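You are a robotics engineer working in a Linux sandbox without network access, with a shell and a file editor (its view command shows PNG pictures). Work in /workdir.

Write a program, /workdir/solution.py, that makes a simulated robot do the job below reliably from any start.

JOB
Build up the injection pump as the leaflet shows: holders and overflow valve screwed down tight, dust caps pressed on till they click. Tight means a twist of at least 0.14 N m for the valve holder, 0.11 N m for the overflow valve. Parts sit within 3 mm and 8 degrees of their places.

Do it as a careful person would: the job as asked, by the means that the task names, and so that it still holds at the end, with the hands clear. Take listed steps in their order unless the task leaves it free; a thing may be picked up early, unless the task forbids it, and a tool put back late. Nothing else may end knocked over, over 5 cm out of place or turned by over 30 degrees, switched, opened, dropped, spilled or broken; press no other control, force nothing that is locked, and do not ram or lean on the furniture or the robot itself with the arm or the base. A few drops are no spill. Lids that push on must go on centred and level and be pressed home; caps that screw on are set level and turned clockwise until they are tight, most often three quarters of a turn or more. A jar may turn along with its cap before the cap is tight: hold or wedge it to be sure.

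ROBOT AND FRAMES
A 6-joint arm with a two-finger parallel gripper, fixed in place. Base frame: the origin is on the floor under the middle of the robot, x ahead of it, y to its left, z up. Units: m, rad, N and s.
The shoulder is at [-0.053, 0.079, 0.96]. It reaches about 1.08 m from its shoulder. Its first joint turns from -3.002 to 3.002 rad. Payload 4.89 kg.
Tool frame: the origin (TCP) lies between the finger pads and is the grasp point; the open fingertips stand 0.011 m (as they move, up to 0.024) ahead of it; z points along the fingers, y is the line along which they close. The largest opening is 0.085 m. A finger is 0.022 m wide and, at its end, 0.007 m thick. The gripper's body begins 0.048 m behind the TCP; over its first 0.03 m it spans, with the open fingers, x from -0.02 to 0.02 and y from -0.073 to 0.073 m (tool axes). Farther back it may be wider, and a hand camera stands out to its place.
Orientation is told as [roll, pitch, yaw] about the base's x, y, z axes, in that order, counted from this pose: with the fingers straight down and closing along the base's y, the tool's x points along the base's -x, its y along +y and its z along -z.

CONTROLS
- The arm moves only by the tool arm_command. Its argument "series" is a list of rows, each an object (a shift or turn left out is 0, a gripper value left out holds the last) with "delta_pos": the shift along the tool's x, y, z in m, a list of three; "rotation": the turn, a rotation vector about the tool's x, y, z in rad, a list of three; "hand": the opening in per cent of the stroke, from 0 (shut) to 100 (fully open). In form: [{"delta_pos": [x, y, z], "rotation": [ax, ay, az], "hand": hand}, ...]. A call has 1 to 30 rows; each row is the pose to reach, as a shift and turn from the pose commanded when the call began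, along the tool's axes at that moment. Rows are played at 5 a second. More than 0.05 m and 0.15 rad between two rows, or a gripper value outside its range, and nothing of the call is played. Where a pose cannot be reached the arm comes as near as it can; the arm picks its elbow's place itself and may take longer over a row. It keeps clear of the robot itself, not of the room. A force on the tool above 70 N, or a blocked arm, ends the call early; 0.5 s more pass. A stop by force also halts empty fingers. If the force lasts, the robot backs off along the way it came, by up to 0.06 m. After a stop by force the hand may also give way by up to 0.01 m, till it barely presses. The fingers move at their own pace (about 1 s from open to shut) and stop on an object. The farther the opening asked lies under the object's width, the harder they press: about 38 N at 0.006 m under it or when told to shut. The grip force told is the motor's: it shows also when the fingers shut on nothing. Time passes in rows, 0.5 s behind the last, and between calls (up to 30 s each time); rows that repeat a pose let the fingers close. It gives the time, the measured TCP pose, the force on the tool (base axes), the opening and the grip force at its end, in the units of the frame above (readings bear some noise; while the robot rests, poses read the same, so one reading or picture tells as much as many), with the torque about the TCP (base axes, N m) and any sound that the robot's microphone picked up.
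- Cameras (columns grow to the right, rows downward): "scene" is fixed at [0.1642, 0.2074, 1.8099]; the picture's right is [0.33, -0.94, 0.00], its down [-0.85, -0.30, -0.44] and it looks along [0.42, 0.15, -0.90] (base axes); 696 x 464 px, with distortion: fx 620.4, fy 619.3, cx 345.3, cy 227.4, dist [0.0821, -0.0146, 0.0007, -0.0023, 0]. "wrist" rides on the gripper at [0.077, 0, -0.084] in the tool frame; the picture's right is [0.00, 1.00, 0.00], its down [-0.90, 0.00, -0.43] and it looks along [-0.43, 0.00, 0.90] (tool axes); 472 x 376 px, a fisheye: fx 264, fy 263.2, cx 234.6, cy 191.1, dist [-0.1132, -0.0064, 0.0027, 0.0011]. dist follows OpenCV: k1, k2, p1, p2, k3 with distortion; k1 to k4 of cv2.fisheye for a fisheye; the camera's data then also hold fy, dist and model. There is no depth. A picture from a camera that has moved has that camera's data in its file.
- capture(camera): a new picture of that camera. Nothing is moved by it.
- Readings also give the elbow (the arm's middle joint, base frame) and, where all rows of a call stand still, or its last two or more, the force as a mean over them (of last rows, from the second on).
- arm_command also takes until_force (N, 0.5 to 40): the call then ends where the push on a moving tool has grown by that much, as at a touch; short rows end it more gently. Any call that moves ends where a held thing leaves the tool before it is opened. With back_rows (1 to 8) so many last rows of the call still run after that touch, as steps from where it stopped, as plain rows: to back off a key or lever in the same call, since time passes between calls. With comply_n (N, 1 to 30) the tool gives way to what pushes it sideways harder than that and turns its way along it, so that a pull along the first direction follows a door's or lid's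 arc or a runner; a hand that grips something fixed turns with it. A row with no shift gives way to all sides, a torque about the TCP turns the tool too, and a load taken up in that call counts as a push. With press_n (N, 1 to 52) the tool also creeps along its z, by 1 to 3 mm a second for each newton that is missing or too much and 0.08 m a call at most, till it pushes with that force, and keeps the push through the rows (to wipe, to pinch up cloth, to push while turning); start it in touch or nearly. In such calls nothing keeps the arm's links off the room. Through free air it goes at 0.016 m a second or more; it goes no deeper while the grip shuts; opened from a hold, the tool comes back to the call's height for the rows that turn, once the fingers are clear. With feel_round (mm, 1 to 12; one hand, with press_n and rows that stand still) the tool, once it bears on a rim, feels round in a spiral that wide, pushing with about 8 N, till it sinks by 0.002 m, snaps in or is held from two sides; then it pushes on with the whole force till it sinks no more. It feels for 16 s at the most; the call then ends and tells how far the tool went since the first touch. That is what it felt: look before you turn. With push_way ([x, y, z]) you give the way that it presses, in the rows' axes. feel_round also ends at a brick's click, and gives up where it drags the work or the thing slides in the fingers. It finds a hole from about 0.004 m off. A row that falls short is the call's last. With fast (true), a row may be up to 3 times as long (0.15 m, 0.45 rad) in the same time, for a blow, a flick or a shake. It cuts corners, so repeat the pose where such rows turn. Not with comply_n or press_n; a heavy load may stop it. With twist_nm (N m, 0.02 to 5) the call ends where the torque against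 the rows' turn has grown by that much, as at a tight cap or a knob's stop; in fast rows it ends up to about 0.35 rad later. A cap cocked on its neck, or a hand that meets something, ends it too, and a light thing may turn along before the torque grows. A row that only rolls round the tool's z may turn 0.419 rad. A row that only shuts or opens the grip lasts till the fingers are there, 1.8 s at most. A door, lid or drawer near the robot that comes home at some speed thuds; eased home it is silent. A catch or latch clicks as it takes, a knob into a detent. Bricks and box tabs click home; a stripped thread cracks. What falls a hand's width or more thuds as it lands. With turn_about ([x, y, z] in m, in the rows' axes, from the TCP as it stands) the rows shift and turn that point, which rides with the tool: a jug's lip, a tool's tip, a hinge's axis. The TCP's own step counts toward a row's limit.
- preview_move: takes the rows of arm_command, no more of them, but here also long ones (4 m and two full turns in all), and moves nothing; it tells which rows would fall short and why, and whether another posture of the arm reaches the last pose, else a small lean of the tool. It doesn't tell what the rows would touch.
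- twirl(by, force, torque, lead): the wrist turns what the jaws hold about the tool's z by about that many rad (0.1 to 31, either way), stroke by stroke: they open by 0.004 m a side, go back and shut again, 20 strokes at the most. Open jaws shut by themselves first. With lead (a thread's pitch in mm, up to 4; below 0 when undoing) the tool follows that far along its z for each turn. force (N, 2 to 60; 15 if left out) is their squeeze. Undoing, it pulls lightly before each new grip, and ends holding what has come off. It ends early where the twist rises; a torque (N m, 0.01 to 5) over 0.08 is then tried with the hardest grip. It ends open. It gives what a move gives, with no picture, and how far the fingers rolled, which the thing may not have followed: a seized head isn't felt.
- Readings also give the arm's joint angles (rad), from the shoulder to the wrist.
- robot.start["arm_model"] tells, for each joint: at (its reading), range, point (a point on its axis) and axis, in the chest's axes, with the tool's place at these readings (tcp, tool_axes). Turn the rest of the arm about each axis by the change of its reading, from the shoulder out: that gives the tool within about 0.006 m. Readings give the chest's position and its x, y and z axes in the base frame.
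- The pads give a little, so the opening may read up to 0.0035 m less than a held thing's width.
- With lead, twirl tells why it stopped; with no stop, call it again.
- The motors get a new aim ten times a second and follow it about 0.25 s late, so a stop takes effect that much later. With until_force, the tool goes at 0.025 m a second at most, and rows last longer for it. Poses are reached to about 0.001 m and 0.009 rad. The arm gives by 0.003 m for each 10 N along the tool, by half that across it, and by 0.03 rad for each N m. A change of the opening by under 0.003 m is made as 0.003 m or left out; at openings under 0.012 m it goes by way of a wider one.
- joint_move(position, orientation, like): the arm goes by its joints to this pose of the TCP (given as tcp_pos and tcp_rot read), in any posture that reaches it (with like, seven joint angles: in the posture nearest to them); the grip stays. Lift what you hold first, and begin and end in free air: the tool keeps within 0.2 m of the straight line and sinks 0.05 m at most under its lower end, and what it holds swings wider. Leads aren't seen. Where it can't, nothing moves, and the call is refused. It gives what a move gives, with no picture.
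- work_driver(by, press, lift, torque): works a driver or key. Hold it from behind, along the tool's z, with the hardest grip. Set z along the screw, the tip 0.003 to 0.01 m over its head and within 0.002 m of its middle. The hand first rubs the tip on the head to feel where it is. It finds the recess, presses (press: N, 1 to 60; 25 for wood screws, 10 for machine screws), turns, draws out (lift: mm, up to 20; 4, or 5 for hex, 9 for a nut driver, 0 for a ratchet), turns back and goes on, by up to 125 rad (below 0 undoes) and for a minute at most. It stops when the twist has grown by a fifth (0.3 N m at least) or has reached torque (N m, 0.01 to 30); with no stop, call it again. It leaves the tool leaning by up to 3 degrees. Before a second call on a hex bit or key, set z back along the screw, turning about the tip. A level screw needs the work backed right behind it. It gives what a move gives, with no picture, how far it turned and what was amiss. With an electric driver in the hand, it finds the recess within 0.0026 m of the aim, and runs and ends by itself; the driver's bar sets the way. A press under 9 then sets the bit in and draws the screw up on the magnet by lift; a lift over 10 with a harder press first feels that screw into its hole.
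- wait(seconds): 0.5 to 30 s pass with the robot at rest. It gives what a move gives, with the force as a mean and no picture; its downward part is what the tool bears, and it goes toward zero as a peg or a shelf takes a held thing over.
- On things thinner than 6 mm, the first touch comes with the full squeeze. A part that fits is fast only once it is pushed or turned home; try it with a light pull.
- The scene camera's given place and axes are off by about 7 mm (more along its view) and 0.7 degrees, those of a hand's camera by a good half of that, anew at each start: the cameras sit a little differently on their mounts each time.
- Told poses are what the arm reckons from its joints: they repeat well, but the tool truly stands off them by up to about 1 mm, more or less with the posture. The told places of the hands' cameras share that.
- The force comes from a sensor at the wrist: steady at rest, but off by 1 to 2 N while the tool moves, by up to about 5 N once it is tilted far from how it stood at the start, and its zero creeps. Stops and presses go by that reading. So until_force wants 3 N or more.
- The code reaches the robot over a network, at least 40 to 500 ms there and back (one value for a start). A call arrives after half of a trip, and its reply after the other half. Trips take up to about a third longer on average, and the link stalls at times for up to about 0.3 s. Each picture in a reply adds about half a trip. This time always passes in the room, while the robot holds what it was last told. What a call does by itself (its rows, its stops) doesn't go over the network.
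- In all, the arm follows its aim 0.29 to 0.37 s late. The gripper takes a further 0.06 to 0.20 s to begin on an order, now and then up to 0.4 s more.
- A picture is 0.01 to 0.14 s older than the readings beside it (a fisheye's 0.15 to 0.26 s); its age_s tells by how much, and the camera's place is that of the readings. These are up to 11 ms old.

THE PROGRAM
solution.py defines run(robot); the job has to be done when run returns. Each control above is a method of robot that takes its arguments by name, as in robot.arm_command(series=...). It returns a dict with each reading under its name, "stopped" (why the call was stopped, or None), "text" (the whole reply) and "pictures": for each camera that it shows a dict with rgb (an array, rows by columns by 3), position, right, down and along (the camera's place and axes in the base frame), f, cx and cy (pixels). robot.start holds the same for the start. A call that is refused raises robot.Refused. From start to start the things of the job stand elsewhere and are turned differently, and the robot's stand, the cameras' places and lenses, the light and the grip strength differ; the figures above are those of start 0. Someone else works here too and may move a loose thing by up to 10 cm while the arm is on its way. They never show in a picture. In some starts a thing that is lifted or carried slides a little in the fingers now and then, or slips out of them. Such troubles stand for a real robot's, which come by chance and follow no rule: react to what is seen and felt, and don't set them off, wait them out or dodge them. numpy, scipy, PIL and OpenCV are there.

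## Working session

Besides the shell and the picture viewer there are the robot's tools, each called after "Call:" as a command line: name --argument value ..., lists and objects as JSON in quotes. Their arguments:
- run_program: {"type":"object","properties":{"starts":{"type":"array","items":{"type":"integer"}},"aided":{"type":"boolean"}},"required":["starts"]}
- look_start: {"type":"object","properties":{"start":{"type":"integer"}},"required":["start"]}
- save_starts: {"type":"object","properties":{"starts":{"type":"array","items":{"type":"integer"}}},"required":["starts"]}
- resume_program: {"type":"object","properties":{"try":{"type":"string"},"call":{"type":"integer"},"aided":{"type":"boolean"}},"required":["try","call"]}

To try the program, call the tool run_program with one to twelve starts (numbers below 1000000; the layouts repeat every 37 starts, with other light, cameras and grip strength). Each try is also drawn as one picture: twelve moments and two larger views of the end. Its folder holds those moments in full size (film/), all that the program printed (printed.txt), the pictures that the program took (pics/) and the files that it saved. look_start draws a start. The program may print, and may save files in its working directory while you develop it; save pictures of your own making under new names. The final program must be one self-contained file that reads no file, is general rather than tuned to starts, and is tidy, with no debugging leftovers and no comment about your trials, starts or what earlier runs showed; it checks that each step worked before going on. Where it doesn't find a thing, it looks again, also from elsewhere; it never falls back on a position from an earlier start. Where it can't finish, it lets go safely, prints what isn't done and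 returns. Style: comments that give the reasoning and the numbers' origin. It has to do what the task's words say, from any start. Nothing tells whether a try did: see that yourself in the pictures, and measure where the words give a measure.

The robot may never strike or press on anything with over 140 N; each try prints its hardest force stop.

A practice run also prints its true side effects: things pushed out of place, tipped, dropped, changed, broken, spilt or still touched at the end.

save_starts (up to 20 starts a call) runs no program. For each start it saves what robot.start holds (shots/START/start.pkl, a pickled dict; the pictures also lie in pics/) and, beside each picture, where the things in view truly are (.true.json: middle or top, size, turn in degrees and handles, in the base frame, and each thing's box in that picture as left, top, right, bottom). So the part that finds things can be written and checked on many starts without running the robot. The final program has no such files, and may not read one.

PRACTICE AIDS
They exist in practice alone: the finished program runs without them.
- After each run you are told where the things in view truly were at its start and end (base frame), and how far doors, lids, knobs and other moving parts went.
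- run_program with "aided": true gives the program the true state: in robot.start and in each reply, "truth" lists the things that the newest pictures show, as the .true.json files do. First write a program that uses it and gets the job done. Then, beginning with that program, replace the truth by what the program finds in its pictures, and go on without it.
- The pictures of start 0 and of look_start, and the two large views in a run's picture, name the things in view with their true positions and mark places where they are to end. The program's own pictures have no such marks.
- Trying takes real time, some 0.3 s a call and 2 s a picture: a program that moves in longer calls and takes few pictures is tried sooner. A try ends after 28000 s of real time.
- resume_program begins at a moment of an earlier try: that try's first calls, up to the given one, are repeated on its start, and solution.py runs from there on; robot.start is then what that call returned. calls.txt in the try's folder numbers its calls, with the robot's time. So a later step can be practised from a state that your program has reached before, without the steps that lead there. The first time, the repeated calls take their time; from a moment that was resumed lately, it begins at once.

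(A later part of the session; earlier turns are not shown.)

Call:
run_program --starts '[0,8,24,19]' --aided true

```text
start 0: the program ran to its end; ended at 1973 s after 769 calls; force stops 0; side effects: ip cap2 on the floor; picture: runs/009_start0/film.png
truly, at the start (base frame, m): delivery valve middle [0.566, 0.436, 0.755], turned -146.0 degrees; delivery spring middle [0.571, 0.67, 0.745], turned -114.0 degrees; delivery valve middle [0.521, 0.557, 0.755], turned 92.0 degrees; delivery spring middle [0.671, 0.691, 0.76], turned -153.0 degrees; delivery valve middle [0.637, 0.475, 0.755], turned 159.0 degrees; delivery spring middle [0.576, 0.567, 0.76], turned 36.0 degrees; delivery valve middle [0.589, 0.315, 0.755], turned 49.0 degrees; delivery spring middle [0.59, 0.469, 0.75], turned 141.0 degrees; valve holder middle [0.519, 0.391, 0.752], turned 103.0 degrees; dust cap middle [0.547, 0.487, 0.749], turned 30.0 degrees; valve holder middle [0.599, 0.367, 0.752], turned -37.0 degrees; dust cap middle [0.801, -0.021, 0.749], turned -10.0 degrees; valve holder middle [0.566, 0.167, 0.762], turned 153.0 degrees; dust cap middle [0.68, 0.13, 0.748], turned -103.0 degrees; valve holder middle [0.508, 0.102, 0.752], turned 116.0 degrees; dust cap middle [0.561, -0.071, 0.758], turned 0.0 degrees
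truly, at the end (base frame, m): valve holder middle [0.742, 0.38, 0.87], turned -61.0 degrees; dust cap middle [0.742, 0.38, 0.889], turned 89.0 degrees; valve holder middle [0.743, 0.428, 0.87], turned 175.0 degrees; dust cap middle [0.743, 0.428, 0.889], turned 94.0 degrees; valve holder middle [0.741, 0.332, 0.87], turned -5.0 degrees; valve holder middle [0.739, 0.284, 0.87], turned -22.0 degrees; dust cap middle [0.741, 0.332, 0.889], turned 119.0 degrees; overflow valve middle [0.738, 0.234, 0.866], turned 99.0 degrees; parts board middle [0.585, 0.041, 0.748], turned -102.0 degrees; leaflet middle [0.94, 0.327, 0.873], turned -88.0 degrees
spring 4: no free way to the next pose
overflow valve 5: the overflow valve slipped out of the fingers
dust cap 4: no free way to the next pose
dust cap 4: no free way to the next pose
dust cap 4: no free way to the next pose
dust cap 4: no free way to the next pose
dust cap 4: no free way to the next pose
dust cap 4: no free way to the next pose
dust cap 4: no free way to the next pose
dust cap 4: no free way to the next pose
dust cap 4: no free way to the next pose
dust cap 4: no free way to the next pose
dust cap 4: no free way to the next pose
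dust cap 4: no free way to the next pose
dust cap 4: no free way to the next pose
dust cap 4: no free way to the next pose
dust cap 4: no free way to the next pose
dust cap 4: no free way to the next pose
dust cap 4: no free way to the next pose
dust cap 4: no free way to the next pose
dust cap 4: no free way to the next pose
dust cap 4: no free way to the next pose
dust cap 4: no free way to the next pose
dust cap 4: no free way to the next pose
dust cap 4: no free way to the next pose
dust cap 4: no free way to the next pose
dust cap 4: no free way to the next pose
dust cap 4: no free way to the next pose
dust cap 4: no free way to the next pose
dust cap 4: no free way to the next pose
dust cap 4: no free way to the next pose
Stopping: too many attempts went wrong with a dust cap.
Not done: dust cap 4.
real 1938 cpu 63 rss 269

start 8: the program ran to its end; ended at 1885 s after 870 calls; force stops 0; side effects: none; picture: runs/009_start8/film.png
truly, at the start (base frame, m): delivery valve middle [0.61, 0.238, 0.755], turned 16.0 degrees; delivery spring middle [0.778, 0.462, 0.75], turned -166.0 degrees; delivery valve middle [0.532, 0.272, 0.755], turned -36.0 degrees; delivery spring middle [0.601, 0.587, 0.76], turned -55.0 degrees; delivery valve middle [0.703, 0.455, 0.747], turned 95.0 degrees; delivery spring middle [0.747, 0.606, 0.75], turned 158.0 degrees; delivery valve middle [0.519, 0.228, 0.755], turned 68.0 degrees; delivery spring middle [0.65, 0.291, 0.75], turned -106.0 degrees; valve holder middle [0.596, 0.303, 0.752], turned -122.0 degrees; dust cap middle [0.664, 0.255, 0.748], turned 86.0 degrees; valve holder middle [0.607, -0.151, 0.762], turned 172.0 degrees; dust cap middle [0.52, -0.088, 0.758], turned -78.0 degrees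; valve holder middle [0.544, 0.141, 0.752], turned -94.0 degrees; dust cap middle [0.459, -0.048, 0.749], turned -55.0 degrees; valve holder middle [0.525, 0.049, 0.762], turned 33.0 degrees; dust cap middle [0.591, 0.173, 0.749], turned 145.0 degrees
truly, at the end (base frame, m): valve holder middle [0.735, 0.254, 0.87], turned 35.0 degrees; dust cap middle [0.727, 0.158, 0.889], turned 166.0 degrees; valve holder middle [0.727, 0.158, 0.87], turned -25.0 degrees; dust cap middle [0.735, 0.254, 0.889], turned 53.0 degrees; valve holder middle [0.74, 0.301, 0.87], turned -129.0 degrees; dust cap middle [0.731, 0.206, 0.889], turned 59.0 degrees; valve holder middle [0.731, 0.206, 0.87], turned 7.0 degrees; dust cap middle [0.74, 0.301, 0.889], turned -130.0 degrees; overflow valve middle [0.722, 0.108, 0.866], turned -41.0 degrees; leaflet middle [0.977, 0.165, 0.873], turned -86.0 degrees; parts board middle [0.564, -0.024, 0.748], turned -95.0 degrees
valve holder 4: the valve holder slipped out of the fingers
valve holder 4: no free way to the next pose
dust cap 2: the dust cap did not go in
The pump is built up.
real 1901 cpu 61 rss 276

start 24: the program ran to its end; ended at 1528 s after 540 calls; force stops 0; side effects: ip cap2 on the floor; ip overflow on the floor; picture: runs/009_start24/film.png
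truly, at the start (base frame, m): delivery valve middle [0.638, 0.301, 0.755], turned 74.0 degrees; delivery spring middle [0.904, 0.527, 0.75], turned -5.0 degrees; delivery valve middle [0.898, 0.409, 0.755], turned 75.0 degrees; delivery spring middle [0.772, 0.204, 0.75], turned 107.0 degrees; delivery valve middle [0.68, 0.131, 0.755], turned 135.0 degrees; delivery spring middle [0.65, 0.251, 0.75], turned -62.0 degrees; delivery valve middle [0.778, 0.546, 0.755], turned -175.0 degrees; delivery spring middle [0.629, 0.164, 0.75], turned -114.0 degrees; valve holder middle [0.575, 0.11, 0.752], turned -10.0 degrees; dust cap middle [0.722, 0.135, 0.749], turned -164.0 degrees; valve holder middle [0.648, -0.099, 0.762], turned -179.0 degrees; dust cap middle [0.635, 0.058, 0.749], turned 81.0 degrees; valve holder middle [0.728, -0.236, 0.752], turned 13.0 degrees; dust cap middle [0.619, 0.052, 0.748], turned -100.0 degrees; valve holder middle [0.527, -0.137, 0.752], turned 130.0 degrees; dust cap middle [0.685, 0.024, 0.749], turned 67.0 degrees
truly, at the end (base frame, m): valve holder middle [0.844, 0.136, 0.87], turned -94.0 degrees; dust cap middle [0.722, 0.135, 0.749], turned -164.0 degrees; valve holder middle [0.856, 0.183, 0.87], turned 62.0 degrees; dust cap middle [0.639, 0.067, 0.749], turned 75.0 degrees; valve holder middle [0.832, 0.09, 0.87], turned -94.0 degrees; valve holder middle [0.82, 0.043, 0.87], turned -32.0 degrees; dust cap middle [0.685, 0.024, 0.749], turned 67.0 degrees; parts board middle [0.634, -0.124, 0.748], turned -102.0 degrees; leaflet middle [1.057, 0.036, 0.873], turned -118.0 degrees; parts board middle [0.759, 0.384, 0.749], turned -105.0 degrees
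overflow valve 5: no free way to the next pose
overflow valve 5: no free way to the next pose
overflow valve 5: no free way to the next pose
overflow valve 5: no free way to the next pose
overflow valve 5: no free way to the next pose
overflow valve 5: no free way to the next pose
overflow valve 5: no free way to the next pose
overflow valve 5: no free way to the next pose
overflow valve 5: no free way to the next pose
overflow valve 5: no free way to the next pose
overflow valve 5: no free way to the next pose
overflow valve 5: no free way to the next pose
overflow valve 5: no free way to the next pose
overflow valve 5: no free way to the next pose
overflow valve 5: no free way to the next pose
overflow valve 5: no free way to the next pose
overflow valve 5: no free way to the next pose
overflow valve 5: no free way to the next pose
overflow valve 5: no free way to the next pose
overflow valve 5: no free way to the next pose
overflow valve 5: no free way to the next pose
overflow valve 5: no free way to the next pose
overflow valve 5: no free way to the next pose
overflow valve 5: no free way to the next pose
overflow valve 5: no free way to the next pose
overflow valve 5: no free way to the next pose
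overflow valve 5: no free way to the next pose
overflow valve 5: no free way to the next pose
overflow valve 5: no free way to the next pose
overflow valve 5: no free way to the next pose
Stopping: too many attempts went wrong with a overflow valve.
Not done: overflow valve 5, dust cap 1, dust cap 2, dust cap 3, dust cap 4.
real 1521 cpu 55 rss 270

start 19: the program ran to its end; ended at 2452 s after 1084 calls; force stops 0; side effects: none; picture: runs/009_start19/film.png
truly, at the start (base frame, m): delivery valve middle [0.915, 0.381, 0.755], turned -95.0 degrees; delivery spring middle [0.753, 0.461, 0.76], turned -96.0 degrees; delivery valve middle [0.589, 0.465, 0.755], turned -7.0 degrees; delivery spring middle [0.667, 0.59, 0.745], turned 170.0 degrees; delivery valve middle [0.677, 0.318, 0.755], turned 54.0 degrees; delivery spring middle [0.704, 0.523, 0.76], turned 109.0 degrees; delivery valve middle [0.602, 0.585, 0.755], turned 90.0 degrees; delivery spring middle [0.602, 0.534, 0.75], turned 9.0 degrees; valve holder middle [0.669, 0.123, 0.752], turned 109.0 degrees; dust cap middle [0.563, 0.299, 0.749], turned -74.0 degrees; valve holder middle [0.581, 0.052, 0.762], turned 97.0 degrees; dust cap middle [0.509, 0.08, 0.749], turned -53.0 degrees; valve holder middle [0.602, 0.221, 0.752], turned -35.0 degrees; dust cap middle [0.534, -0.272, 0.749], turned 22.0 degrees; valve holder middle [0.582, 0.176, 0.752], turned 114.0 degrees; dust cap middle [0.553, -0.22, 0.749], turned -52.0 degrees
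truly, at the end (base frame, m): valve holder middle [0.791, 0.261, 0.87], turned 108.0 degrees; dust cap middle [0.783, 0.214, 0.889], turned 21.0 degrees; valve holder middle [0.768, 0.119, 0.87], turned -89.0 degrees; dust cap middle [0.791, 0.261, 0.889], turned 28.0 degrees; valve holder middle [0.783, 0.214, 0.87], turned -39.0 degrees; dust cap middle [0.768, 0.119, 0.889], turned 166.0 degrees; valve holder middle [0.775, 0.167, 0.87], turned -89.0 degrees; dust cap middle [0.775, 0.167, 0.889], turned 74.0 degrees; overflow valve middle [0.76, 0.07, 0.866], turned 88.0 degrees; leaflet middle [1.035, 0.198, 0.873], turned -96.0 degrees; parts board middle [0.593, -0.041, 0.748], turned -98.0 degrees
delivery valve 3: the arm did not get to its goal (stopped in row 9: the held thing left the tool; the commanded pose is now the measured one)
delivery valve 4: a delivery valve is no longer where it was
delivery valve 4: there is no room to take a delivery valve
delivery valve 4: a delivery valve is no longer where it was
delivery valve 4: there is no room to take a delivery valve
delivery valve 4: there is no room to take a delivery valve
delivery valve 4: there is no room to take a delivery valve
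delivery valve 4: the arm did not get to its goal (stopped in row 13: the held thing left the tool; the commanded pose is now the measured one)
dust cap 1: the dust cap did not go in
dust cap 4: the dust cap did not go in
The pump is built up.
real 2483 cpu 112 rss 275
```

```bash
cd /workdir && grep '^#' runs/009_start0/log.txt | grep -v -E "^# loose" | uniq | cut -c3-150 | head -190
```

```text
inspected valve [0.5896 0.3151 0.755 ] tilt 0 err [0.6 0.1 0. ] true tilt 0
grip valve 0.008379564878762772 None [ 0.  0. -1.] 0.0066 0.0186 [0. 0. 1.]
has_moved valve known 1.00 here 0.85 max 0.85 [0. 0. 0.]
inhand valve err [ 0.5  0.3 -0.5] tilt 1 exp 0 open 0.0068
inhand valve err [-0.4  0.7  0.2] tilt 1 exp 1 open 0.0068
insert valve 0 (0, 0) short of seat 0.1
inhand valve err [0.  0.6 0.1] tilt 1 exp 0 open 0.0068
top valve 0 9.8 want 10.0
MOUNTED valve 0 clock 131.7
inspected valve [0.637  0.4752 0.755 ] tilt 0 err [-0.   0.2  0. ] true tilt 0
grip valve 0.002217288331627919 None [ 0.  0. -1.] 0.0066 0.0186 [0. 0. 1.]
has_moved valve known 1.00 here 0.82 max 0.82 [0. 0. 0.]
inhand valve err [1.  0.6 0. ] tilt 0 exp 0 open 0.0068
inhand valve err [ 0.4  0.4 -0.1] tilt 0 exp 0 open 0.0068
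insert valve 1 (0, 0) short of seat 0.1
inhand valve err [0.5 0.2 0.1] tilt 0 exp 0 open 0.0068
top valve 1 9.8 want 10.0
MOUNTED valve 1 clock 185.8
inspected valve [0.5668 0.4362 0.755 ] tilt 0 err [0.8 0.2 0. ] true tilt 0
grip valve 0.0021810437773456016 None [ 0.  0. -1.] 0.0066 0.0186 [0. 0. 1.]
has_moved valve known 1.00 here 0.83 max 0.83 [0. 0. 0.]
inhand valve err [ 0.1 -0.2  0.3] tilt 0 exp 0 open 0.0068
inhand valve err [ 0.3  0.1 -0.4] tilt 0 exp 0 open 0.0068
insert valve 2 (0, 0) short of seat 0.3
inhand valve err [0.8 0.3 0.3] tilt 0 exp 0 open 0.0068
top valve 2 9.8 want 10.0
MOUNTED valve 2 clock 234.5
inspected valve [0.5215 0.5575 0.755 ] tilt 0 err [0.5 0.5 0. ] true tilt 0
grip valve 0.013823494802732319 None [ 0.  0. -1.] 0.0066 0.0186 [0. 0. 1.]
has_moved valve known 1.00 here 0.83 max 0.83 [0. 0. 0.]
inhand valve err [ 0.3  0.2 -0.5] tilt 1 exp 0 open 0.0068
inhand valve err [ 0.3 -0.  -0.1] tilt 1 exp 0 open 0.0068
insert valve 3 (0, 0) short of seat 3.2
inhand valve err [ 0.3 -0.3 -0.8] tilt 1 exp 0 open 0.0068
top valve 3 9.8 want 10.0
MOUNTED valve 3 clock 285.1
inspected spring [0.5906 0.4687 0.7505] tilt 0 err [ 0.6 -0.3  0.5] true tilt 0
grip spring 0.0014491871778157354 None [ 0.  0. -1.] 0.0105 0.0225 [0. 0. 1.]
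has_moved spring known 1.00 here 1.20 max 1.20 [0. 0. 0.]
inhand spring err [ 1.  -0.1  0.2] tilt 0 exp 0 open 0.0103
inhand spring err [ 0.6 -0.2  0.3] tilt 1 exp 0 open 0.0103
insert spring 0 (0, 0) short of seat -0.1
inhand spring err [ 0.7  0.2 -0.6] tilt 0 exp 0 open 0.0103
top spring 0 17.1 want 17.0
MOUNTED spring 0 clock 339.7
inspected spring [0.5764 0.5664 0.7608] tilt 0 err [ 0.4 -0.6  0.8] true tilt 0
grip spring 0.01941331194507294 None [ 0.  0. -1.] 0.0105 0.0225 [0. 0. 1.]
has_moved spring known 1.00 here 0.99 max 0.99 [0. 0. 0.]
inhand spring err [-0.1  0.3 -0.2] tilt 0 exp 0 open 0.0106
inhand spring err [-0.6  0.3  0.5] tilt 0 exp 0 open 0.0106
insert spring 1 (0, 0) short of seat 0.3
inhand spring err [ 0.2  0.4 -0.2] tilt 0 exp 0 open 0.0106
top spring 1 17.0 want 17.0
MOUNTED spring 1 clock 392.1
inspected spring [0.6711 0.6914 0.7607] tilt 0 err [0.1 0.4 0.7] true tilt 0
grip spring 3.1164989168951394 [-0.1305  0.     -0.9914] [ 0.1036  0.0795 -0.9914] 0.0105 0.0225 [0. 0. 1.]
has_moved spring known 1.00 here 0.98 max 0.98 [ 0.  -0.5  0. ]
inhand spring err [ 0.7 -0.4  0.2] tilt 0 exp 0 open 0.0106
inhand spring err [ 0.9  0.1 -0.5] tilt 0 exp 0 open 0.0106
put down at -0.0751717729987611
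inhand spring err [ 0.5  0.1 -0.6] tilt 0 exp 0 open 0.0106
inspected spring [0.6133 0.4468 0.7505] tilt 0 err [ 0.3 -0.2  0.5] true tilt 0
grip spring 0.005055304876544644 None [ 0.  0. -1.] 0.0105 0.0225 [0. 0. 1.]
has_moved spring known 1.00 here 1.18 max 1.18 [0. 0. 0.]
inhand spring err [-0.2 -0.3  0.5] tilt 0 exp 0 open 0.0106
inhand spring err [-0.5 -0.2 -0.2] tilt 1 exp 0 open 0.0106
insert spring 2 (0, 0) short of seat 0.1
inhand spring err [-0.1 -0.1 -0.4] tilt 1 exp 0 open 0.0106
top spring 2 17.0 want 17.0
MOUNTED spring 2 clock 491.2
inspected spring [0.5717 0.6703 0.7453] tilt 90 err [0.7 0.3 0.3] true tilt 90
grip spring 6.6396448284318454 [-0.5    0.    -0.866] [ 0.7979 -0.3366 -0.5   ] 0.0105 0.0225 [0. 0. 1.]
TROUBLE no free way to the next pose
inspected spring [0.5719 0.67   0.7458] tilt 90 err [ 0.9 -0.   0.8] true tilt 90
grip spring 6.271083676900148 [ 0.866  0.    -0.5  ] [ 0.4626 -0.1897 -0.866 ] 0.0105 0.0225 [0. 0. 1.]
has_moved spring known 1.00 here 1.11 max 1.11 [0. 0. 0.]
inhand spring err [0.7 0.1 0.3] tilt 90 exp 90 open 0.0106
inhand spring err [0.3 0.6 0.2] tilt 0 exp 0 open 0.0106
put down at -0.18916743203745146
inhand spring err [ 0.7  0.8 -0. ] tilt 0 exp 0 open 0.0106
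inspected spring [0.53   0.2886 0.7505] tilt 0 err [ 1.  -0.4  0.5] true tilt 0
grip spring 0.006538586401032129 None [ 0.  0. -1.] 0.0105 0.0225 [0. 0. 1.]
has_moved spring known 1.00 here 1.15 max 1.15 [0. 0. 0.]
inhand spring err [ 0.6  0.6 -0.7] tilt 0 exp 0 open 0.0103
inhand spring err [0.3 0.1 0.1] tilt 0 exp 0 open 0.0103
insert spring 3 (0, 0) short of seat -0.1
inhand spring err [ 0.2 -0.3 -0.6] tilt 0 exp 0 open 0.0103
top spring 3 16.6 want 17.0
MOUNTED spring 3 clock 599.6
inspected holder [0.5995 0.367  0.7515] tilt 90 err [ 0.5 -0.  -0.5] true tilt 90
grip holder 4.696560169132702 [ 0.7071 -0.     -0.7071] [ 0.4156  0.5721 -0.7071] 0.02771362586605081 0.03971362586605081 [0. 0. 1.]
has_moved holder known 1.00 here 0.70 max 0.70 [0.5 1.  0. ]
inhand holder err [-0.3  0.3 -0.8] tilt 90 exp 90 open 0.0277
inhand holder err [-0.7 -0.  -1. ] tilt 0 exp 0 open 0.0277
put down at -0.42422988537149653
inhand holder err [-0.   0.5 -0.6] tilt 0 exp 0 open 0.0277
inspected holder [0.5914 0.348  0.763 ] tilt 0 err [0.4 0.  0. ] true tilt 0
grip holder 0.06269724154591126 None [ 0.  0. -1.] 0.024 0.036000000000000004 [0. 0. 1.]
has_moved holder known 1.00 here 0.88 max 0.88 [0. 0. 0.]
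inhand holder err [-0.7  0.3  0.2] tilt 1 exp 0 open 0.0239
inhand holder err [ 0.  -0.1  0. ] tilt 1 exp 0 open 0.0239
insert holder 0 (0, 0) short of seat -1.3
inhand holder err [-0.8  0.3 -0.3] tilt 1 exp 0 open 0.0239
twirl None
top holder 0 36.0 want 35.0
twirl the twist at the wrist rose to the torque asked for
top holder 0 35.3 want 35.0
MOUNTED holder 0 clock 804.7
inspected holder [0.5192 0.3912 0.7514] tilt 90 err [ 0.2  0.2 -0.6] true tilt 90
grip holder 4.854836007685126 [-0.7934 -0.     -0.6088] [-0.5914 -0.1442 -0.7934] 0.02771362586605081 0.03971362586605081 [0. 0. 1.]
has_moved holder known 1.00 here 0.86 max 0.86 [0. 0. 0.]
inhand holder err [ 0.3  0.1 -0.3] tilt 90 exp 90 open 0.0277
inhand holder err [ 1.5  0.3 -0.1] tilt 1 exp 0 open 0.0277
put down at 0.5510085814780519
inhand holder err [ 0.7 -0.2  0. ] tilt 0 exp 0 open 0.0277
inspected holder [0.6117 0.3675 0.763 ] tilt 0 err [-0.3  0.5  0. ] true tilt 0
grip holder 0.06018719493777645 None [ 0.  0. -1.] 0.024 0.036000000000000004 [0. 0. 1.]
has_moved holder known 1.00 here 0.88 max 0.88 [ 0.  -0.5  0. ]
inhand holder err [0.4 0.4 0.6] tilt 0 exp 0 open 0.0239
inhand holder err [ 0.1  0.2 -0.1] tilt 0 exp 0 open 0.0239
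insert holder 1 (0, 0) short of seat -1.2
inhand holder err [ 0.1  0.4 -0.2] tilt 1 exp 0 open 0.0239
twirl None
top holder 1 35.8 want 35.0
twirl the twist at the wrist rose to the torque asked for
top holder 1 35.3 want 35.0
MOUNTED holder 1 clock 1007.7
inspected holder [0.5659 0.1673 0.7615] tilt 90 err [-0.1  0.3 -0.5] true tilt 90
grip holder 4.700594867741183 [-0.7071  0.     -0.7071] [-0.3255 -0.6277 -0.7071] 0.02771362586605081 0.03971362586605081 [0. 0. 1.]
has_moved holder known 1.00 here 0.66 max 0.66 [-0.5  0.   0. ]
inhand holder err [ 0.5  0.7 -0.3] tilt 90 exp 90 open 0.0277
inhand holder err [ 0.9 -0.1 -0.7] tilt 0 exp 0 open 0.0277
put down at 0.5528545172213128
inhand holder err [ 1.   0.5 -0.2] tilt 0 exp 0 open 0.0277
inspected holder [0.6097 0.2477 0.763 ] tilt 0 err [ 0.7 -0.3  0. ] true tilt 0
grip holder 0.06917964112334221 None [ 0.  0. -1.] 0.024 0.036000000000000004 [0. 0. 1.]
has_moved holder known 1.00 here 0.85 max 0.85 [-1.  0.  0.]
inhand holder err [ 0.6 -0.2  0.5] tilt 0 exp 0 open 0.0239
inhand holder err [ 0.2  0.3 -0.2] tilt 0 exp 0 open 0.0239
insert holder 2 (0, 0) short of seat -2.1
inhand holder err [ 0.  -0.1 -0.1] tilt 0 exp 0 open 0.0239
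twirl None
top holder 2 35.7 want 35.0
twirl the twist at the wrist rose to the torque asked for
top holder 2 35.2 want 35.0
MOUNTED holder 2 clock 1218.8
inspected holder [0.5082 0.1017 0.7513] tilt 90 err [ 0.2 -0.3 -0.7] true tilt 90
grip holder 5.078993263643712 [-0.7071 -0.     -0.7071] [-0.6323 -0.3166 -0.7071] 0.02771362586605081 0.03971362586605081 [0. 0. 1.]
has_moved holder known 0.98 here 0.84 max 0.84 [0.  0.5 0. ]
inhand holder err [0.7 0.4 0.1] tilt 90 exp 90 open 0.0277
inhand holder err [ 1. -0. -0.] tilt 1 exp 0 open 0.0277
put down at 0.6364383936895424
inhand holder err [ 1.1  0.5 -0.3] tilt 0 exp 0 open 0.0277
inspected holder [0.6088 0.2267 0.763 ] tilt 0 err [ 0.8 -0.3  0. ] true tilt 0
grip holder 0.06391866351713137 None [ 0.  0. -1.] 0.024 0.036000000000000004 [0. 0. 1.]
has_moved holder known 1.00 here 0.86 max 0.86 [-0.5  0.   0. ]
inhand holder err [ 0.7  0.5 -0.4] tilt 0 exp 0 open 0.0239
inhand holder err [-0.1  0.6 -0.4] tilt 0 exp 1 open 0.0239
insert holder 3 (0, 0) short of seat -1.5
inhand holder err [ 0.1  0.2 -0.5] tilt 1 exp 0 open 0.0239
twirl None
top holder 3 36.0 want 35.0
twirl the twist at the wrist rose to the torque asked for
top holder 3 35.3 want 35.0
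MOUNTED holder 3 clock 1429.5
inspected overflow [ 0.5027 -0.09    0.749 ] tilt 90
grip overflow 6.063197623324582 [-0.6088 -0.     -0.7934] [ 0.7545  0.2452 -0.6088] 0.021939953810623556 0.033939953810623556 [0. 0. 1.]
has_moved overflow known 1.00 here 0.71 max 0.71 [-0.5 -0.5  0. ]
TROUBLE the overflow valve slipped out of the fingers
inspected overflow [ 0.5026 -0.0913  0.7494] tilt 90
grip overflow 5.644106248302454 [ 0.7071  0.     -0.7071] [ 0.6725  0.2185 -0.7071] 0.021939953810623556 0.033939953810623556 [0. 0. 1.]
has_moved overflow known 1.00 here 0.49 max 0.49 [1.5 0.5 0. ]
put down at 0.6303215710355969
inspected overflow [0.7054 0.0449 0.759 ] tilt 0
grip overflow 0.06388132639243177 None [ 0.  0. -1.] 0.019 0.031 [0. 0. 1.]
has_moved overflow known 1.00 here 0.79 max 0.79 [0. 0. 0.]
insert overflow 4 (0, 0) short of seat -0.9
twirl None
top overflow 4 28.0 want 28.0
twirl the twist at the wrist rose to the torque asked for
top overflow 4 27.2 want 28.0
MOUNTED overflow 4 clock 1665.2
hollow 0.058032155 None [0. 0. 1.]
inspected cap [ 0.801  -0.0217  0.7485] tilt 0 err [ 0.  -0.7 -0.5] true tilt 0
grip cap 0.00764129361965772 None [ 0.  0. -1.] 0.017 0.029 [0. 0. 1.]
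has_moved cap known 1.00 here 1.13 max 1.13 [0. 0. 0.]
inhand cap err [ 0.1  0.3 -0.1] tilt 0 exp 0 open 0.0167
inhand cap err [-0.2  0.3 -0.1] tilt 1 exp 0 open 0.0167
insert cap 0 (0, 0) short of seat 0.1
inhand cap err [-0.2 -0.   0.2] tilt 1 exp 0 open 0.0167
```

View /workdir/runs/009_start0/film.png

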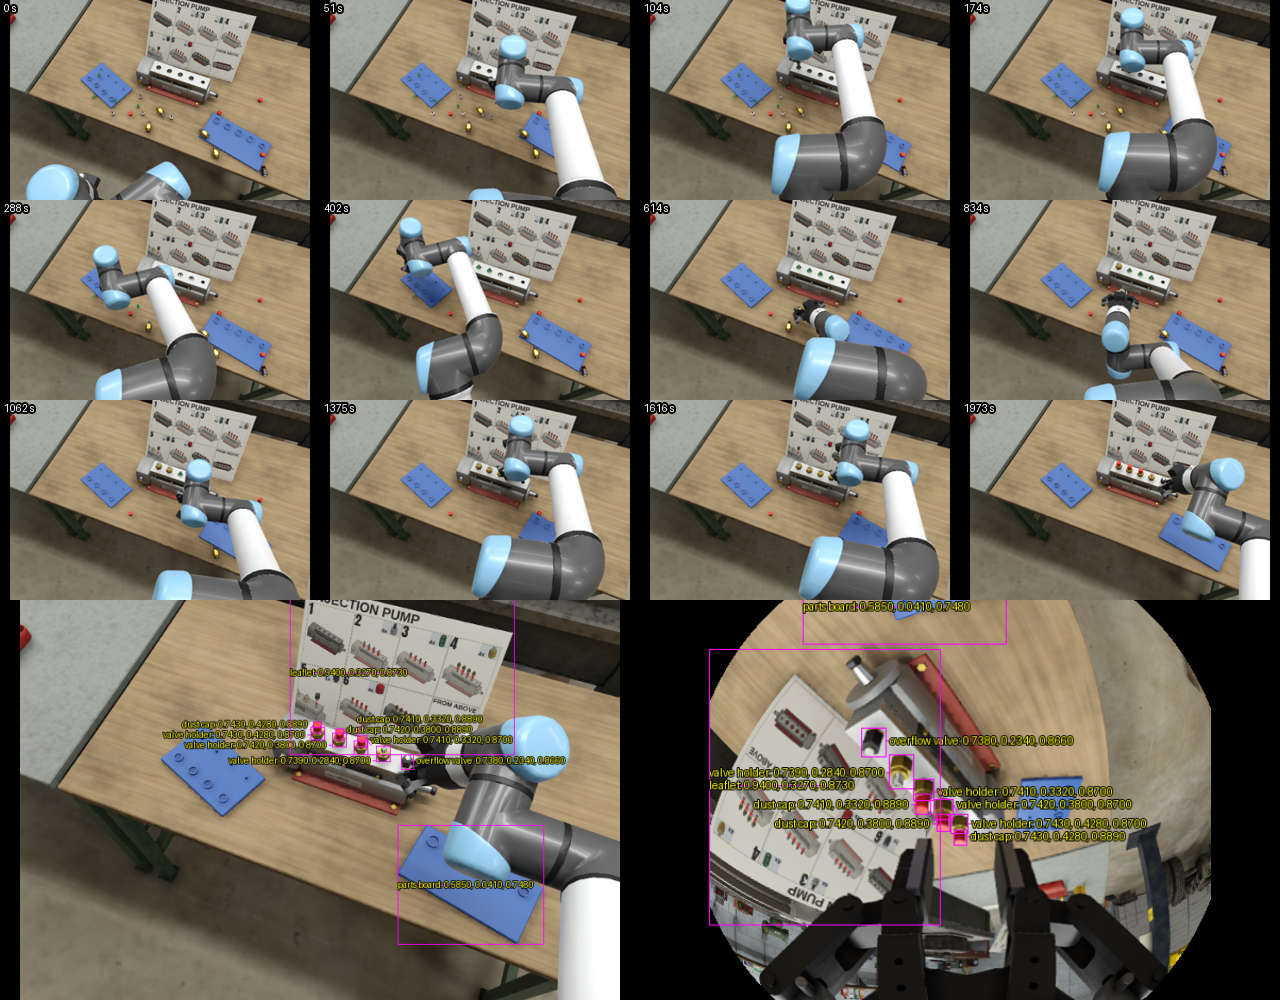

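```bash
cd /workdir && cat > dev/show.sh <<'E'
#!/bin/bash
# show.sh run [pattern] [before] [after]
grep -v -E "^# loose|capture" runs/$1/log.txt | uniq | sed -E 's/clock=[0-9.]+ //; s/arm_command //; s/contact_force/F/; s/gripper_force/g/; s/tcp_//g; s/opening/op/' | grep -B${3:-4} -A${4:-2} -E -m${5:-3} "${2:-TROUBLE}" | cut -c1-175
E
chmod +x dev/show.sh; grep '^#' runs/009_start0/log.txt | grep -v -E "^# loose" | uniq | cut -c3-150 | sed -n '191,250p' | grep -v -E "has_moved|inspected"; dev/show.sh 009_start0 "overflow valve slipped" 6 1; echo; grep '^#' runs/009_start24/log.txt | grep -v -E "^# loose" | uniq | cut -c3-150 | tail -8;  tail -3 runs/009_start24/log.txt | cut -c1-200
```

```text
top cap 0 40.5 want 39.4
press 12 0
press 22 0
press 32 1
top cap 0 39.4 want 39.4
MOUNTED cap 0 clock 1735.5
hollow 0.15450102 None [0. 0. 1.]
grip cap 0.0097575510579425 None [ 0.  0. -1.] 0.017 0.029 [0. 0. 1.]
inhand cap err [0.8 0.2 0. ] tilt 0 exp 0 open 0.0167
inhand cap err [0.7 0.4 0.1] tilt 0 exp 0 open 0.0167
insert cap 1 (0, 0) short of seat 0.3
inhand cap err [0.3 0.2 0.4] tilt 0 exp 0 open 0.0167
top cap 1 40.6 want 39.4
press 12 0
press 22 1
top cap 1 39.3 want 39.4
MOUNTED cap 1 clock 1800.9
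hollow 0.058214605 None [0. 0. 1.]
grip cap 0.017227607502256204 None [ 0.  0. -1.] 0.017 0.029 [0. 0. 1.]
inhand cap err [ 0.7 -0.4 -0.7] tilt 0 exp 0 open 0.0167
inhand cap err [ 0.3 -0.2  0.1] tilt 0 exp 0 open 0.0167
insert cap 2 (0, 0) short of seat -0.0
inhand cap err [ 0.3 -0.2  0.1] tilt 0 exp 0 open 0.0167
top cap 2 40.5 want 39.4
press 12 0
press 22 1
top cap 2 39.3 want 39.4
MOUNTED cap 2 clock 1868.4
hollow 3.8236027 1.1170003 [-0.9685  0.249   0.    ]
grip cap 9.736217423837973 [ 0.  0. -1.] [-0. -0. -1.] 0.017 0.029 [0. 0. 1.]
inhand cap err [ 0.1 -0.3  0.3] tilt 88 exp 90 open 0.0171
inhand cap err [0.2 0.1 0.1] tilt 88 exp 90 open 0.0171
put down at -0.05016987844042031
inhand cap err [0.5 0.1 0.5] tilt 88 exp 90 open 0.0171
hollow 2.1301134 1.1067586 [0.4823 0.876  0.    ]
grip cap 5.572507858166912 [ 0.866  0.    -0.5  ] [ 0.2412  0.438  -0.866 ] 0.017 0.029 [0. 0. 1.]
inhand cap err [0.5 0.3 0.4] tilt 88 exp 90 open 0.0167
TROUBLE no free way to the next pose
545 [1499] [(2, 33.9)] -> pos=[0.4808, -0.0976, 0.8492] rot=[-0.002, 0.916, -2.826] F=[0.7, -2.1, 0.9] op=0.0338 g=0.1
546 [1501] [(3, None)] -> pos=[0.4804, -0.0967, 0.8152] rot=[-0.002, 0.916, -2.824] F=[0.7, -2.1, 1.6] op=0.0338 g=0.1
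# has_moved overflow known 1.00 here 0.71 max 0.71 [-0.5 -0.5  0. ]
548 [1505] [(23, None), 5.0] -> pos=[0.4807, -0.0977, 0.7754] rot=[0.0, 0.916, -2.833] F=[-0.4, -2.0, 1.3] op=0.0338 g=0.1 out of reach, approached as far as the arm can=row 1
549 [1507] [(1, 13.0)] -> pos=[0.4806, -0.0975, 0.7759] rot=[0.014, 0.92, -2.82] F=[0.6, -1.6, 5.5] op=0.0171 g=18.0
550 [1509] [(3, None)] -> stopped=stopped in row 3: the held thing left the tool; the commanded pose is now the measured one pos=[0.4804, -0.0978, 0.813] rot=[0.009, 0.92, -2.
# TROUBLE the overflow valve slipped out of the fingers
552 [1510] [(3, None)] -> pos=[0.4803, -0.0975, 0.863] rot=[0.011, 0.92, -2.824] F=[0.7, -1.8, 0.9] op=0.0137 g=0.0

top holder 3 36.1 want 35.0
twirl the twist at the wrist rose to the torque asked for
top holder 3 35.4 want 35.0
MOUNTED holder 3 clock 1481.4
inspected overflow [0.7196 0.068  0.7487] tilt 90
grip overflow 4.996571957927976 [ 0.866  0.    -0.5  ] [ 0.3466  0.3604 -0.866 ] 0.021939953810623556 0.033939953810623556 [0. 0. 1.]
has_moved overflow known 1.00 here 0.51 max 0.51 [0.5 0.5 0. ]
TROUBLE no free way to the next pose
# TROUBLE no free way to the next pose
# TROUBLE no free way to the next pose
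540 [1521] arm_command [(3, 30.0)] -> clock=1527.3 tcp_pos=[0.7089, 0.0576, 1.0394] tcp_rot=[-0.002, -0.518, 0.808] contact_force=[0.7, -0.7, -0.5] opening=0.0309 gripper_force=0.1 heard=thud
```

```bash
cd /workdir && dev/show.sh 009_start8 "holder slipped" 9 14 1; echo; dev/show.sh 009_start8 "did not go in" 45 0 1 | grep '^#'; echo;  grep '^#' runs/009_start19/log.txt | grep -v -E "^# loose" | uniq | cut -c3-150 | sed -n '/MOUNTED valve 1/,/MOUNTED valve 3/p' | grep -v has_moved
```

```text
# inspected holder [ 0.6075 -0.1521  0.7615] tilt 90 err [ 0.5 -1.1 -0.5] true tilt 90
# grip holder 5.042154194330072 [ 0.7071 -0.     -0.7071] [-0.0981 -0.7003 -0.7071] 0.02771362586605081 0.03971362586605081 [0. 0. 1.]
480 [1227] [(17, 39.7)] -> pos=[0.6094, -0.1419, 0.8499] rot=[-0.005, -0.78, -1.704] F=[0.4, -0.4, -0.8] op=0.0399 g=0.1
481 [1227] [(2, None)] -> pos=[0.6081, -0.1425, 0.8281] rot=[-0.004, -0.789, -1.704] F=[0.5, 0.2, -0.1] op=0.0399 g=0.2
# has_moved holder known 1.00 here 0.62 max 0.62 [-0.5  0.   0. ]
483 [1231] [(23, None), 5.0] -> pos=[0.6094, -0.1427, 0.7784] rot=[0.007, -0.787, -1.721] F=[0.5, 0.2, -0.2] op=0.0399 g=0.0
484 [1232] [(1, 18.0)] -> pos=[0.6095, -0.1427, 0.7786] rot=[0.007, -0.779, -1.721] F=[0.4, 0.3, -0.7] op=0.0275 g=25.8
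485 [1233] [(3, None)] -> stopped=stopped in row 3: the held thing left the tool; the commanded pose is now the measured one pos=[0.6092, -0.1417, 0.8281] rot=[0.005, -0.778, 
# inhand holder err [ 35.  -16.3  34.4] tilt 90 exp 90 open 0.0181
# TROUBLE the valve holder slipped out of the fingers
487 [1234] [(3, None)] -> pos=[0.609, -0.1421, 0.8782] rot=[0.005, -0.778, -1.719] F=[0.2, -0.3, -0.7] op=0.0181 g=0.2
488 [1235] [(7, 30.0)] -> pos=[0.5869, -0.1973, 0.9446] rot=[-0.002, -0.004, -1.961] F=[0.1, 0.7, -0.3] op=0.03 g=0.1
490 [1237] [(5, 30.0)] -> pos=[0.6998, -0.0876, 0.8976] rot=[0.001, 0.0, -1.574] F=[-0.3, 0.3, 0.2] op=0.03 g=0.1
492 [1241] [(6, 30.0)] -> pos=[0.5922, -0.2176, 0.85] rot=[0.003, 0.002, -1.574] F=[0.4, 1.0, 0.0] op=0.03 g=0.1
493 [1242] [(2, None)] -> pos=[0.5915, -0.2187, 0.8217] rot=[0.003, 0.0, -1.566] F=[0.7, 0.5, 0.5] op=0.03 g=0.2
495 [1245] [(9, 30.0)] -> pos=[0.6089, -0.1655, 0.8505] rot=[-0.003, -0.255, -0.787] F=[0.2, 0.6, -0.3] op=0.03 g=0.1
496 [1246] [(2, None)] -> pos=[0.6077, -0.1653, 0.8244] rot=[0.004, -0.262, -0.789] F=[-0.2, 0.6, 0.3] op=0.03 g=0.1
# inspected holder [ 0.5916 -0.149   0.762 ] tilt 90 err [-0.4 -1.  -0. ] true tilt 90
# grip holder 4.8793751611552665 [-0.7071  0.     -0.7071] [-0.0981 -0.7003 -0.7071] 0.02771362586605081 0.03971362586605081 [0. 0. 1.]
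# TROUBLE no free way to the next pose
498 [1249] [(3, None)] -> pos=[0.6079, -0.1647, 0.8744] rot=[0.004, -0.262, -0.789] F=[0.5, 0.8, -0.6] op=0.03 g=0.1
499 [1249] [(3, 30.0)] -> pos=[0.6415, -0.1973, 0.8504] rot=[-0.002, 0.0, -0.779] F=[0.0, 0.8, 0.4] op=0.03 g=0.0
500 [1250] [(2, None)] -> pos=[0.6404, -0.1971, 0.8214] rot=[-0.002, -0.002, -0.787] F=[0.5, 0.4, 0.4] op=0.03 g=0.0
502 [1251] [(5, 30.0)] -> pos=[0.6087, -0.1655, 0.8505] rot=[0.0, -0.263, -0.789] F=[0.2, 0.3, 0.0] op=0.03 g=0.0

# insert cap 1 (1.2, 0) short of seat 9.9
# inhand cap err [0.3 0.6 0.2] tilt 0 exp 0 open 0.0168
# insert cap 1 (-1.2, 0) short of seat 10.2
# inhand cap err [-0.3  0.3  0.5] tilt 0 exp 0 open 0.0168
# insert cap 1 (0, 1) short of seat 9.2
# inhand cap err [0.2 0.2 0.5] tilt 0 exp 0 open 0.0168
# insert cap 1 (0, -1) short of seat 10.3
# inhand cap err [-0.   0.6 -0.4] tilt 0 exp 0 open 0.0168
# insert cap 1 (2.5, 0) short of seat 11.1
# inhand cap err [-0.6  0.   0.5] tilt 0 exp 0 open 0.0168
# insert cap 1 (-2.5, 0) short of seat 12.0
# inhand cap err [-0.1  0.8  0.4] tilt 0 exp 0 open 0.0168
# TROUBLE the dust cap did not go in

MOUNTED valve 1 clock 222.3
inspected valve [0.5888 0.4655 0.7546] tilt 0 err [-0.2  0.5 -0.4] true tilt 0
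grip valve 0.0010392309678441132 None [ 0.  0. -1.] 0.0066 0.0186 [0. 0. 1.]
inhand valve err [ 0.5 -0.4 -0.7] tilt 1 exp 0 open 0.0067
TROUBLE the arm did not get to its goal (stopped in row 9: the held thing left the tool; the commanded pose is now the measured one)
top valve 2 -0.1 want 10.0
inspected valve [0.6018 0.5855 0.7546] tilt 0 err [-0.2  0.5 -0.4] true tilt 0
grip valve 0.01949441501526725 None [ 0.  0. -1.] 0.0066 0.0186 [0. 0. 1.]
inhand valve err [ 0.5 -0.3 -0. ] tilt 1 exp 0 open 0.0067
inhand valve err [ 0.1 -0.4 -0. ] tilt 1 exp 0 open 0.0067
insert valve 2 (0, 0) short of seat 3.6
inhand valve err [-0.4 -0.5 -0.8] tilt 1 exp 0 open 0.0067
top valve 2 9.6 want 10.0
MOUNTED valve 2 clock 325.0
inspected valve [0.933  0.0033 0.747 ] tilt 90 err [ 158.  -163.7 -106. ] true tilt 0
TROUBLE a delivery valve is no longer where it was
inspected valve [ 0.981  -0.0084  0.748 ] tilt 90 err [ 206.  -175.4 -105. ] true tilt 0
inspected valve [0.9327 0.0025 0.7473] tilt 90 err [ 157.7 -164.5 -105.7] true tilt 0
TROUBLE there is no room to take a delivery valve
TROUBLE a delivery valve is no longer where it was
inspected valve [ 1.0894 -0.0164  0.7465] tilt 90 err [ 314.4 -183.4 -106.5] true tilt 0
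TROUBLE there is no room to take a delivery valve
inspected valve [ 1.1577 -0.1866  0.7471] tilt 90 err [ 382.7 -353.6 -105.9] true tilt 0
inspected valve [ 1.1551 -0.245   0.747 ] tilt 90 err [ 380.1 -412.  -106. ] true tilt 0
TROUBLE there is no room to take a delivery valve
inspected valve [ 1.1507 -0.2433  0.747 ] tilt 90 err [ 375.7 -410.3 -106. ] true tilt 0
inspected valve [ 1.152  -0.276   0.7468] tilt 90 err [ 377.  -443.  -106.2] true tilt 0
TROUBLE there is no room to take a delivery valve
inspected valve [0.617  0.4458 0.7467] tilt 90 err [-1.  -0.2 -0.3] true tilt 91
grip valve 10.688596409402505 [ 0. -0. -1.] [ 0.2568 -0.0323 -0.9659] 0.0148 0.0268 [0. 0. 1.]
inhand valve err [-0.3 -0.8 -0.5] tilt 92 exp 90 open 0.0149
TROUBLE the arm did not get to its goal (stopped in row 13: the held thing left the tool; the commanded pose is now the measured one)
inspected valve [0.6665 0.4143 0.7575] tilt 90 err [-0.5 -0.7  0.5] true tilt 90
grip valve 10.284386676570872 [ 0. -0. -1.] [ 0. -0. -1.] 0.0148 0.0268 [0. 0. 1.]
inhand valve err [-0.8  0.5  0.1] tilt 90 exp 90 open 0.014
inhand valve err [-0.3  0.6 -0.1] tilt 90 exp 90 open 0.014
put down at 0.7025855574693818
inhand valve err [-0.4  0.1  0.7] tilt 90 exp 90 open 0.014
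inspected valve [0.6646 0.3004 0.7468] tilt 90 err [-0.4  0.4 -0.2] true tilt 90
grip valve 7.369894406087727 [ 0.866 -0.    -0.5  ] [ 0.351  0.356 -0.866] 0.0148 0.0268 [0. 0. 1.]
inhand valve err [-0.8 -0.2 -0.5] tilt 90 exp 90 open 0.0149
inhand valve err [-0.1  0.5 -0.9] tilt 1 exp 0 open 0.0149
put down at 0.3853383230471019
inhand valve err [-0.4  0.3 -0.6] tilt 1 exp 0 open 0.0149
inspected valve [ 0.7074 -0.0713  0.7546] tilt 0 err [ 0.4 -0.3 -0.4] true tilt 0
grip valve 0.008219193310190836 None [ 0.  0. -1.] 0.0066 0.0186 [0. 0. 1.]
inhand valve err [ 0.3 -0.1  0.6] tilt 0 exp 0 open 0.0067
inhand valve err [ 0.4 -0.2  0.6] tilt 0 exp 0 open 0.0067
insert valve 3 (0, 0) short of seat 0.8
inhand valve err [ 0.4 -0.2  0.4] tilt 0 exp 0 open 0.0067
top valve 3 9.8 want 10.0
MOUNTED valve 3 clock 672.8
```

```bash
cd /workdir && for r in 009_start8 009_start19 009_start24; do echo $r; grep -E '^# (insert|put down|hollow|press)' runs/$r/log.txt | sed -E 's/# insert //; s/short of seat//; s/# put down at (-?[0-9]+\.[0-9]).*/pd \1/; s/# hollow ([0-9.]{4})[0-9]* /h \1 /; s/# press//' | tr '\n' ';'; echo; done; dev/show.sh 009_start8 "insert cap 1 \(0, 0\)" 9 12 1; dev/show.sh 009_start19 "held thing left" 4 3 2
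```

```text
009_start8
valve 0 (0, 0)  0.4;valve 1 (0, 0)  1.1;valve 2 (0, 0)  0.1;pd 0.1;pd 0.8;valve 3 (0, 0)  3.7;spring 0 (0, 0)  0.2;spring 1 (0, 0)  -0.1;spring 2 (0, 0)  0.2;spring 3 (0, 0)  -0.0;pd 0.0;holder 0 (0, 0)  -1.5;pd -0.3;holder 1 (0, 0)  -1.4;pd -0.4;holder 2 (0, 0)  -2.4;pd -0.7;holder 3 (0, 0)  -1.6;pd -0.1;overflow 4 (0, 0)  -1.8;h 0.11 None [0. 0. 1.];cap 0 (0, 0)  9.5;cap 0 (1.2, 0)  9.9;cap 0 (-1.2, 0)  10.0;cap 0 (0, 1)  -0.1; 12 0; 22 1;h 0.04 None [0. 0. 1.];cap 1 (0, 0)  9.9;cap 1 (1.2, 0)  9.9;cap 1 (-1.2, 0)  10.2;cap 1 (0, 1)  9.2;cap 1 (0, -1)  10.3;cap 1 (2.5, 0)  11.1;cap 1 (-2.5, 0)  12.0;pd 0.1;h 0.12 None [0. 0. 1.];cap 1 (0, 0)  0.4; 12 0; 22 0; 32 1;h 0.05 None [0. 0. 1.];cap 2 (0, 0)  0.4; 12 0; 22 1;# hollow None 1.7378898 [ 0.9972 -0.0749  0.    ];pd 0.0;h 0.05 None [0. 0. 1.];cap 3 (0, 0)  0.1; 12 1;
009_start19
valve 0 (0, 0)  0.0;pd 0.1;valve 1 (0, 0)  -0.0;valve 2 (0, 0)  3.6;pd 0.7;pd 0.3;valve 3 (0, 0)  0.8;spring 0 (0, 0)  0.2;spring 1 (0, 0)  0.1;spring 2 (0, 0)  0.3;pd 0.4;spring 3 (0, 0)  -0.2;pd -0.9;pd 1.0;holder 0 (0, 0)  -2.0;pd 0.2;holder 1 (0, 0)  -1.6;pd 0.2;holder 2 (0, 0)  -1.2;pd 0.4;holder 3 (0, 0)  -0.6;pd 0.7;overflow 4 (0, 0)  -1.3;h 0.00 None [0. 0. 1.];cap 0 (0, 0)  9.7;cap 0 (1.2, 0)  9.9;cap 0 (-1.2, 0)  10.2;cap 0 (0, 1)  9.5;cap 0 (0, -1)  10.2;cap 0 (2.5, 0)  10.7;cap 0 (-2.5, 0)  11.7;pd 0.2;h 0.00 None [0. 0. 1.];cap 0 (0, 0)  9.5;cap 0 (1.2, 0)  10.1;cap 0 (-1.2, 0)  10.5;cap 0 (0, 1)  0.1; 12 0; 22 1;h 0.00 None [0. 0. 1.];cap 1 (0, 0)  3.0; 12 0; 22 1;h 0.07 None [0. 0. 1.];cap 2 (0, 0)  3.2; 12 0; 22 1;h 0.06 None [0. 0. 1.];cap 3 (0, 0)  9.4;cap 3 (1.2, 0)  9.2;cap 3 (-1.2, 0)  11.2;cap 3 (0, 1)  10.6;cap 3 (0, -1)  9.3;cap 3 (2.5, 0)  11.0;cap 3 (-2.5, 0)  11.4;pd -0.9;h 0.00 None [0. 0. 1.];cap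 3 (0, 0)  -0.1; 12 0; 22 1;
009_start24
valve 0 (0, 0)  -0.9;pd 0.7;valve 1 (0, 0)  0.2;valve 2 (0, 0)  -1.0;valve 3 (0, 0)  -0.1;spring 0 (0, 0)  0.1;spring 1 (0, 0)  0.0;spring 2 (0, 0)  -1.0;pd 0.0;spring 3 (0, 0)  0.1;pd -0.1;holder 0 (0, 0)  -1.7;pd 0.0;holder 1 (0, 0)  -1.2;pd 0.5;holder 2 (0, 0)  -0.9;pd 0.3;holder 3 (0, 0)  -2.1;
676 [1635] [(3, None)] -> pos=[0.5212, -0.0889, 0.8303] rot=[-0.002, 0.0, -0.527] F=[0.2, 0.3, -0.3] op=0.0168 g=28.9
# inhand cap err [0.6 0.2 0.9] tilt 0 exp 0 open 0.0168
678 [1642] [(19, None)] -> pos=[0.7346, 0.2553, 0.9478] rot=[0.004, -0.005, 1.484] F=[0.2, -0.4, -0.6] op=0.0168 g=28.7
# inhand cap err [0.6 0.4 0.4] tilt 0 exp 0 open 0.0168
680 [1646] [(9, None), 4.0] -> pos=[0.7345, 0.2542, 0.9286] rot=[-0.002, 0.001, 1.489] F=[0.0, -0.1, 0.8] op=0.0168 g=28.4
681 [1647] [(1, None)] -> pos=[0.7356, 0.2541, 0.9277] rot=[-0.002, 0.001, 1.489] F=[-0.3, 0.4, 0.4] op=0.0168 g=28.8
682 [1648] [(1, None)] -> pos=[0.7356, 0.2542, 0.9277] rot=[-0.002, 0.001, 1.489] F=[-0.2, 0.3, 0.7] op=0.0168 g=28.9
683 [1649] [(1, None)] -> pos=[0.735, 0.2542, 0.9286] rot=[-0.002, 0.001, 1.489] F=[-0.3, 0.3, 0.2] op=0.0168 g=28.6
684 [1652] [(19, None), 4.0] -> stopped=stopped in row 11: FORCE pos=[0.7352, 0.2543, 0.9216] rot=[-0.004, 0.001, 1.489] F=[1.5, 0.4, 1.1] op=0.0168 g=28.7
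# insert cap 1 (0, 0) short of seat 9.9
# inhand cap err [0.4 0.2 0.2] tilt 0 exp 0 open 0.0168
686 [1654] [(1, None)] -> pos=[0.7353, 0.2541, 0.9283] rot=[-0.003, 0.002, 1.48] F=[0.3, 0.3, -0.2] op=0.0168 g=28.6
687 [1654] [(1, None)] -> pos=[0.7351, 0.2551, 0.9284] rot=[-0.003, 0.002, 1.48] F=[0.6, 0.1, 0.0] op=0.0168 g=28.7
688 [1655] [(1, None)] -> pos=[0.7351, 0.2551, 0.9283] rot=[-0.003, 0.002, 1.48] F=[0.3, 0.2, -0.3] op=0.0168 g=29.0
689 [1657] [(1, None)] -> pos=[0.7355, 0.2558, 0.9276] rot=[-0.003, 0.002, 1.48] F=[0.4, -0.2, -0.2] op=0.0168 g=28.5
690 [1658] [(1, None)] -> pos=[0.7355, 0.2557, 0.9277] rot=[-0.003, 0.002, 1.48] F=[0.6, -0.1, -0.3] op=0.0168 g=28.4
691 [1658] [(1, None)] -> pos=[0.7354, 0.2558, 0.9285] rot=[-0.003, 0.002, 1.48] F=[0.2, -0.4, -0.3] op=0.0168 g=28.6
692 [1661] [(19, None), 4.0] -> stopped=stopped in row 10: FORCE pos=[0.7356, 0.2552, 0.9216] rot=[-0.003, 0.002, 1.48] F=[1.0, -0.2, 0.5] op=0.0168 g=29.3
# insert cap 1 (1.2, 0) short of seat 9.9
# inhand cap err [0.3 0.6 0.2] tilt 0 exp 0 open 0.0168
694 [1663] [(1, None)] -> pos=[0.7354, 0.2551, 0.9281] rot=[0.005, 0.002, 1.48] F=[-0.1, 0.4, -0.3] op=0.0168 g=29.2
695 [1664] [(1, None)] -> pos=[0.7351, 0.2532, 0.9278] rot=[-0.002, 0.001, 1.489] F=[0.5, 0.6, 0.3] op=0.0168 g=28.8
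123 [257] [(22, None), 5.0] -> pos=[0.5883, 0.4655, 0.7855] rot=[-0.002, 0.0, 0.52] F=[0.4, -0.2, 0.5] op=0.0189 g=0.0
124 [259] [(1, 0.6)] -> pos=[0.5883, 0.4654, 0.7855] rot=[0.0, 0.0, 0.52] F=[0.9, -0.1, 0.0] op=0.0067 g=42.2
125 [262] [(3, None)] -> pos=[0.5888, 0.4654, 0.8362] rot=[-0.002, 0.0, 0.52] F=[0.0, 0.0, -0.5] op=0.0067 g=42.1
# inhand valve err [ 0.5 -0.4 -0.7] tilt 1 exp 0 open 0.0067
127 [266] [(13, None)] -> stopped=stopped in row 9: the held thing left the tool; the commanded pose is now the measured one pos=[0.7091, 0.3141, 0.9049] rot=[0.007, -0.002, 1
# TROUBLE the arm did not get to its goal (stopped in row 9: the held thing left the tool; the commanded pose is now the measured one)
128 [268] [(3, None)] -> pos=[0.7094, 0.3139, 0.9555] rot=[0.005, -0.002, 1.011] F=[0.5, -0.6, -0.5] op=0.0 g=34.4
129 [270] [(3, 30.0)] -> pos=[0.7515, 0.3574, 0.9426] rot=[0.002, 0.0, 0.786] F=[1.1, -0.7, -0.3] op=0.03 g=0.0
131 [272] [(5, 30.0)] -> pos=[0.6064, 0.3396, 0.8975] rot=[0.0, -0.002, 0.786] F=[1.1, -0.8, 0.2] op=0.03 g=0.0
```

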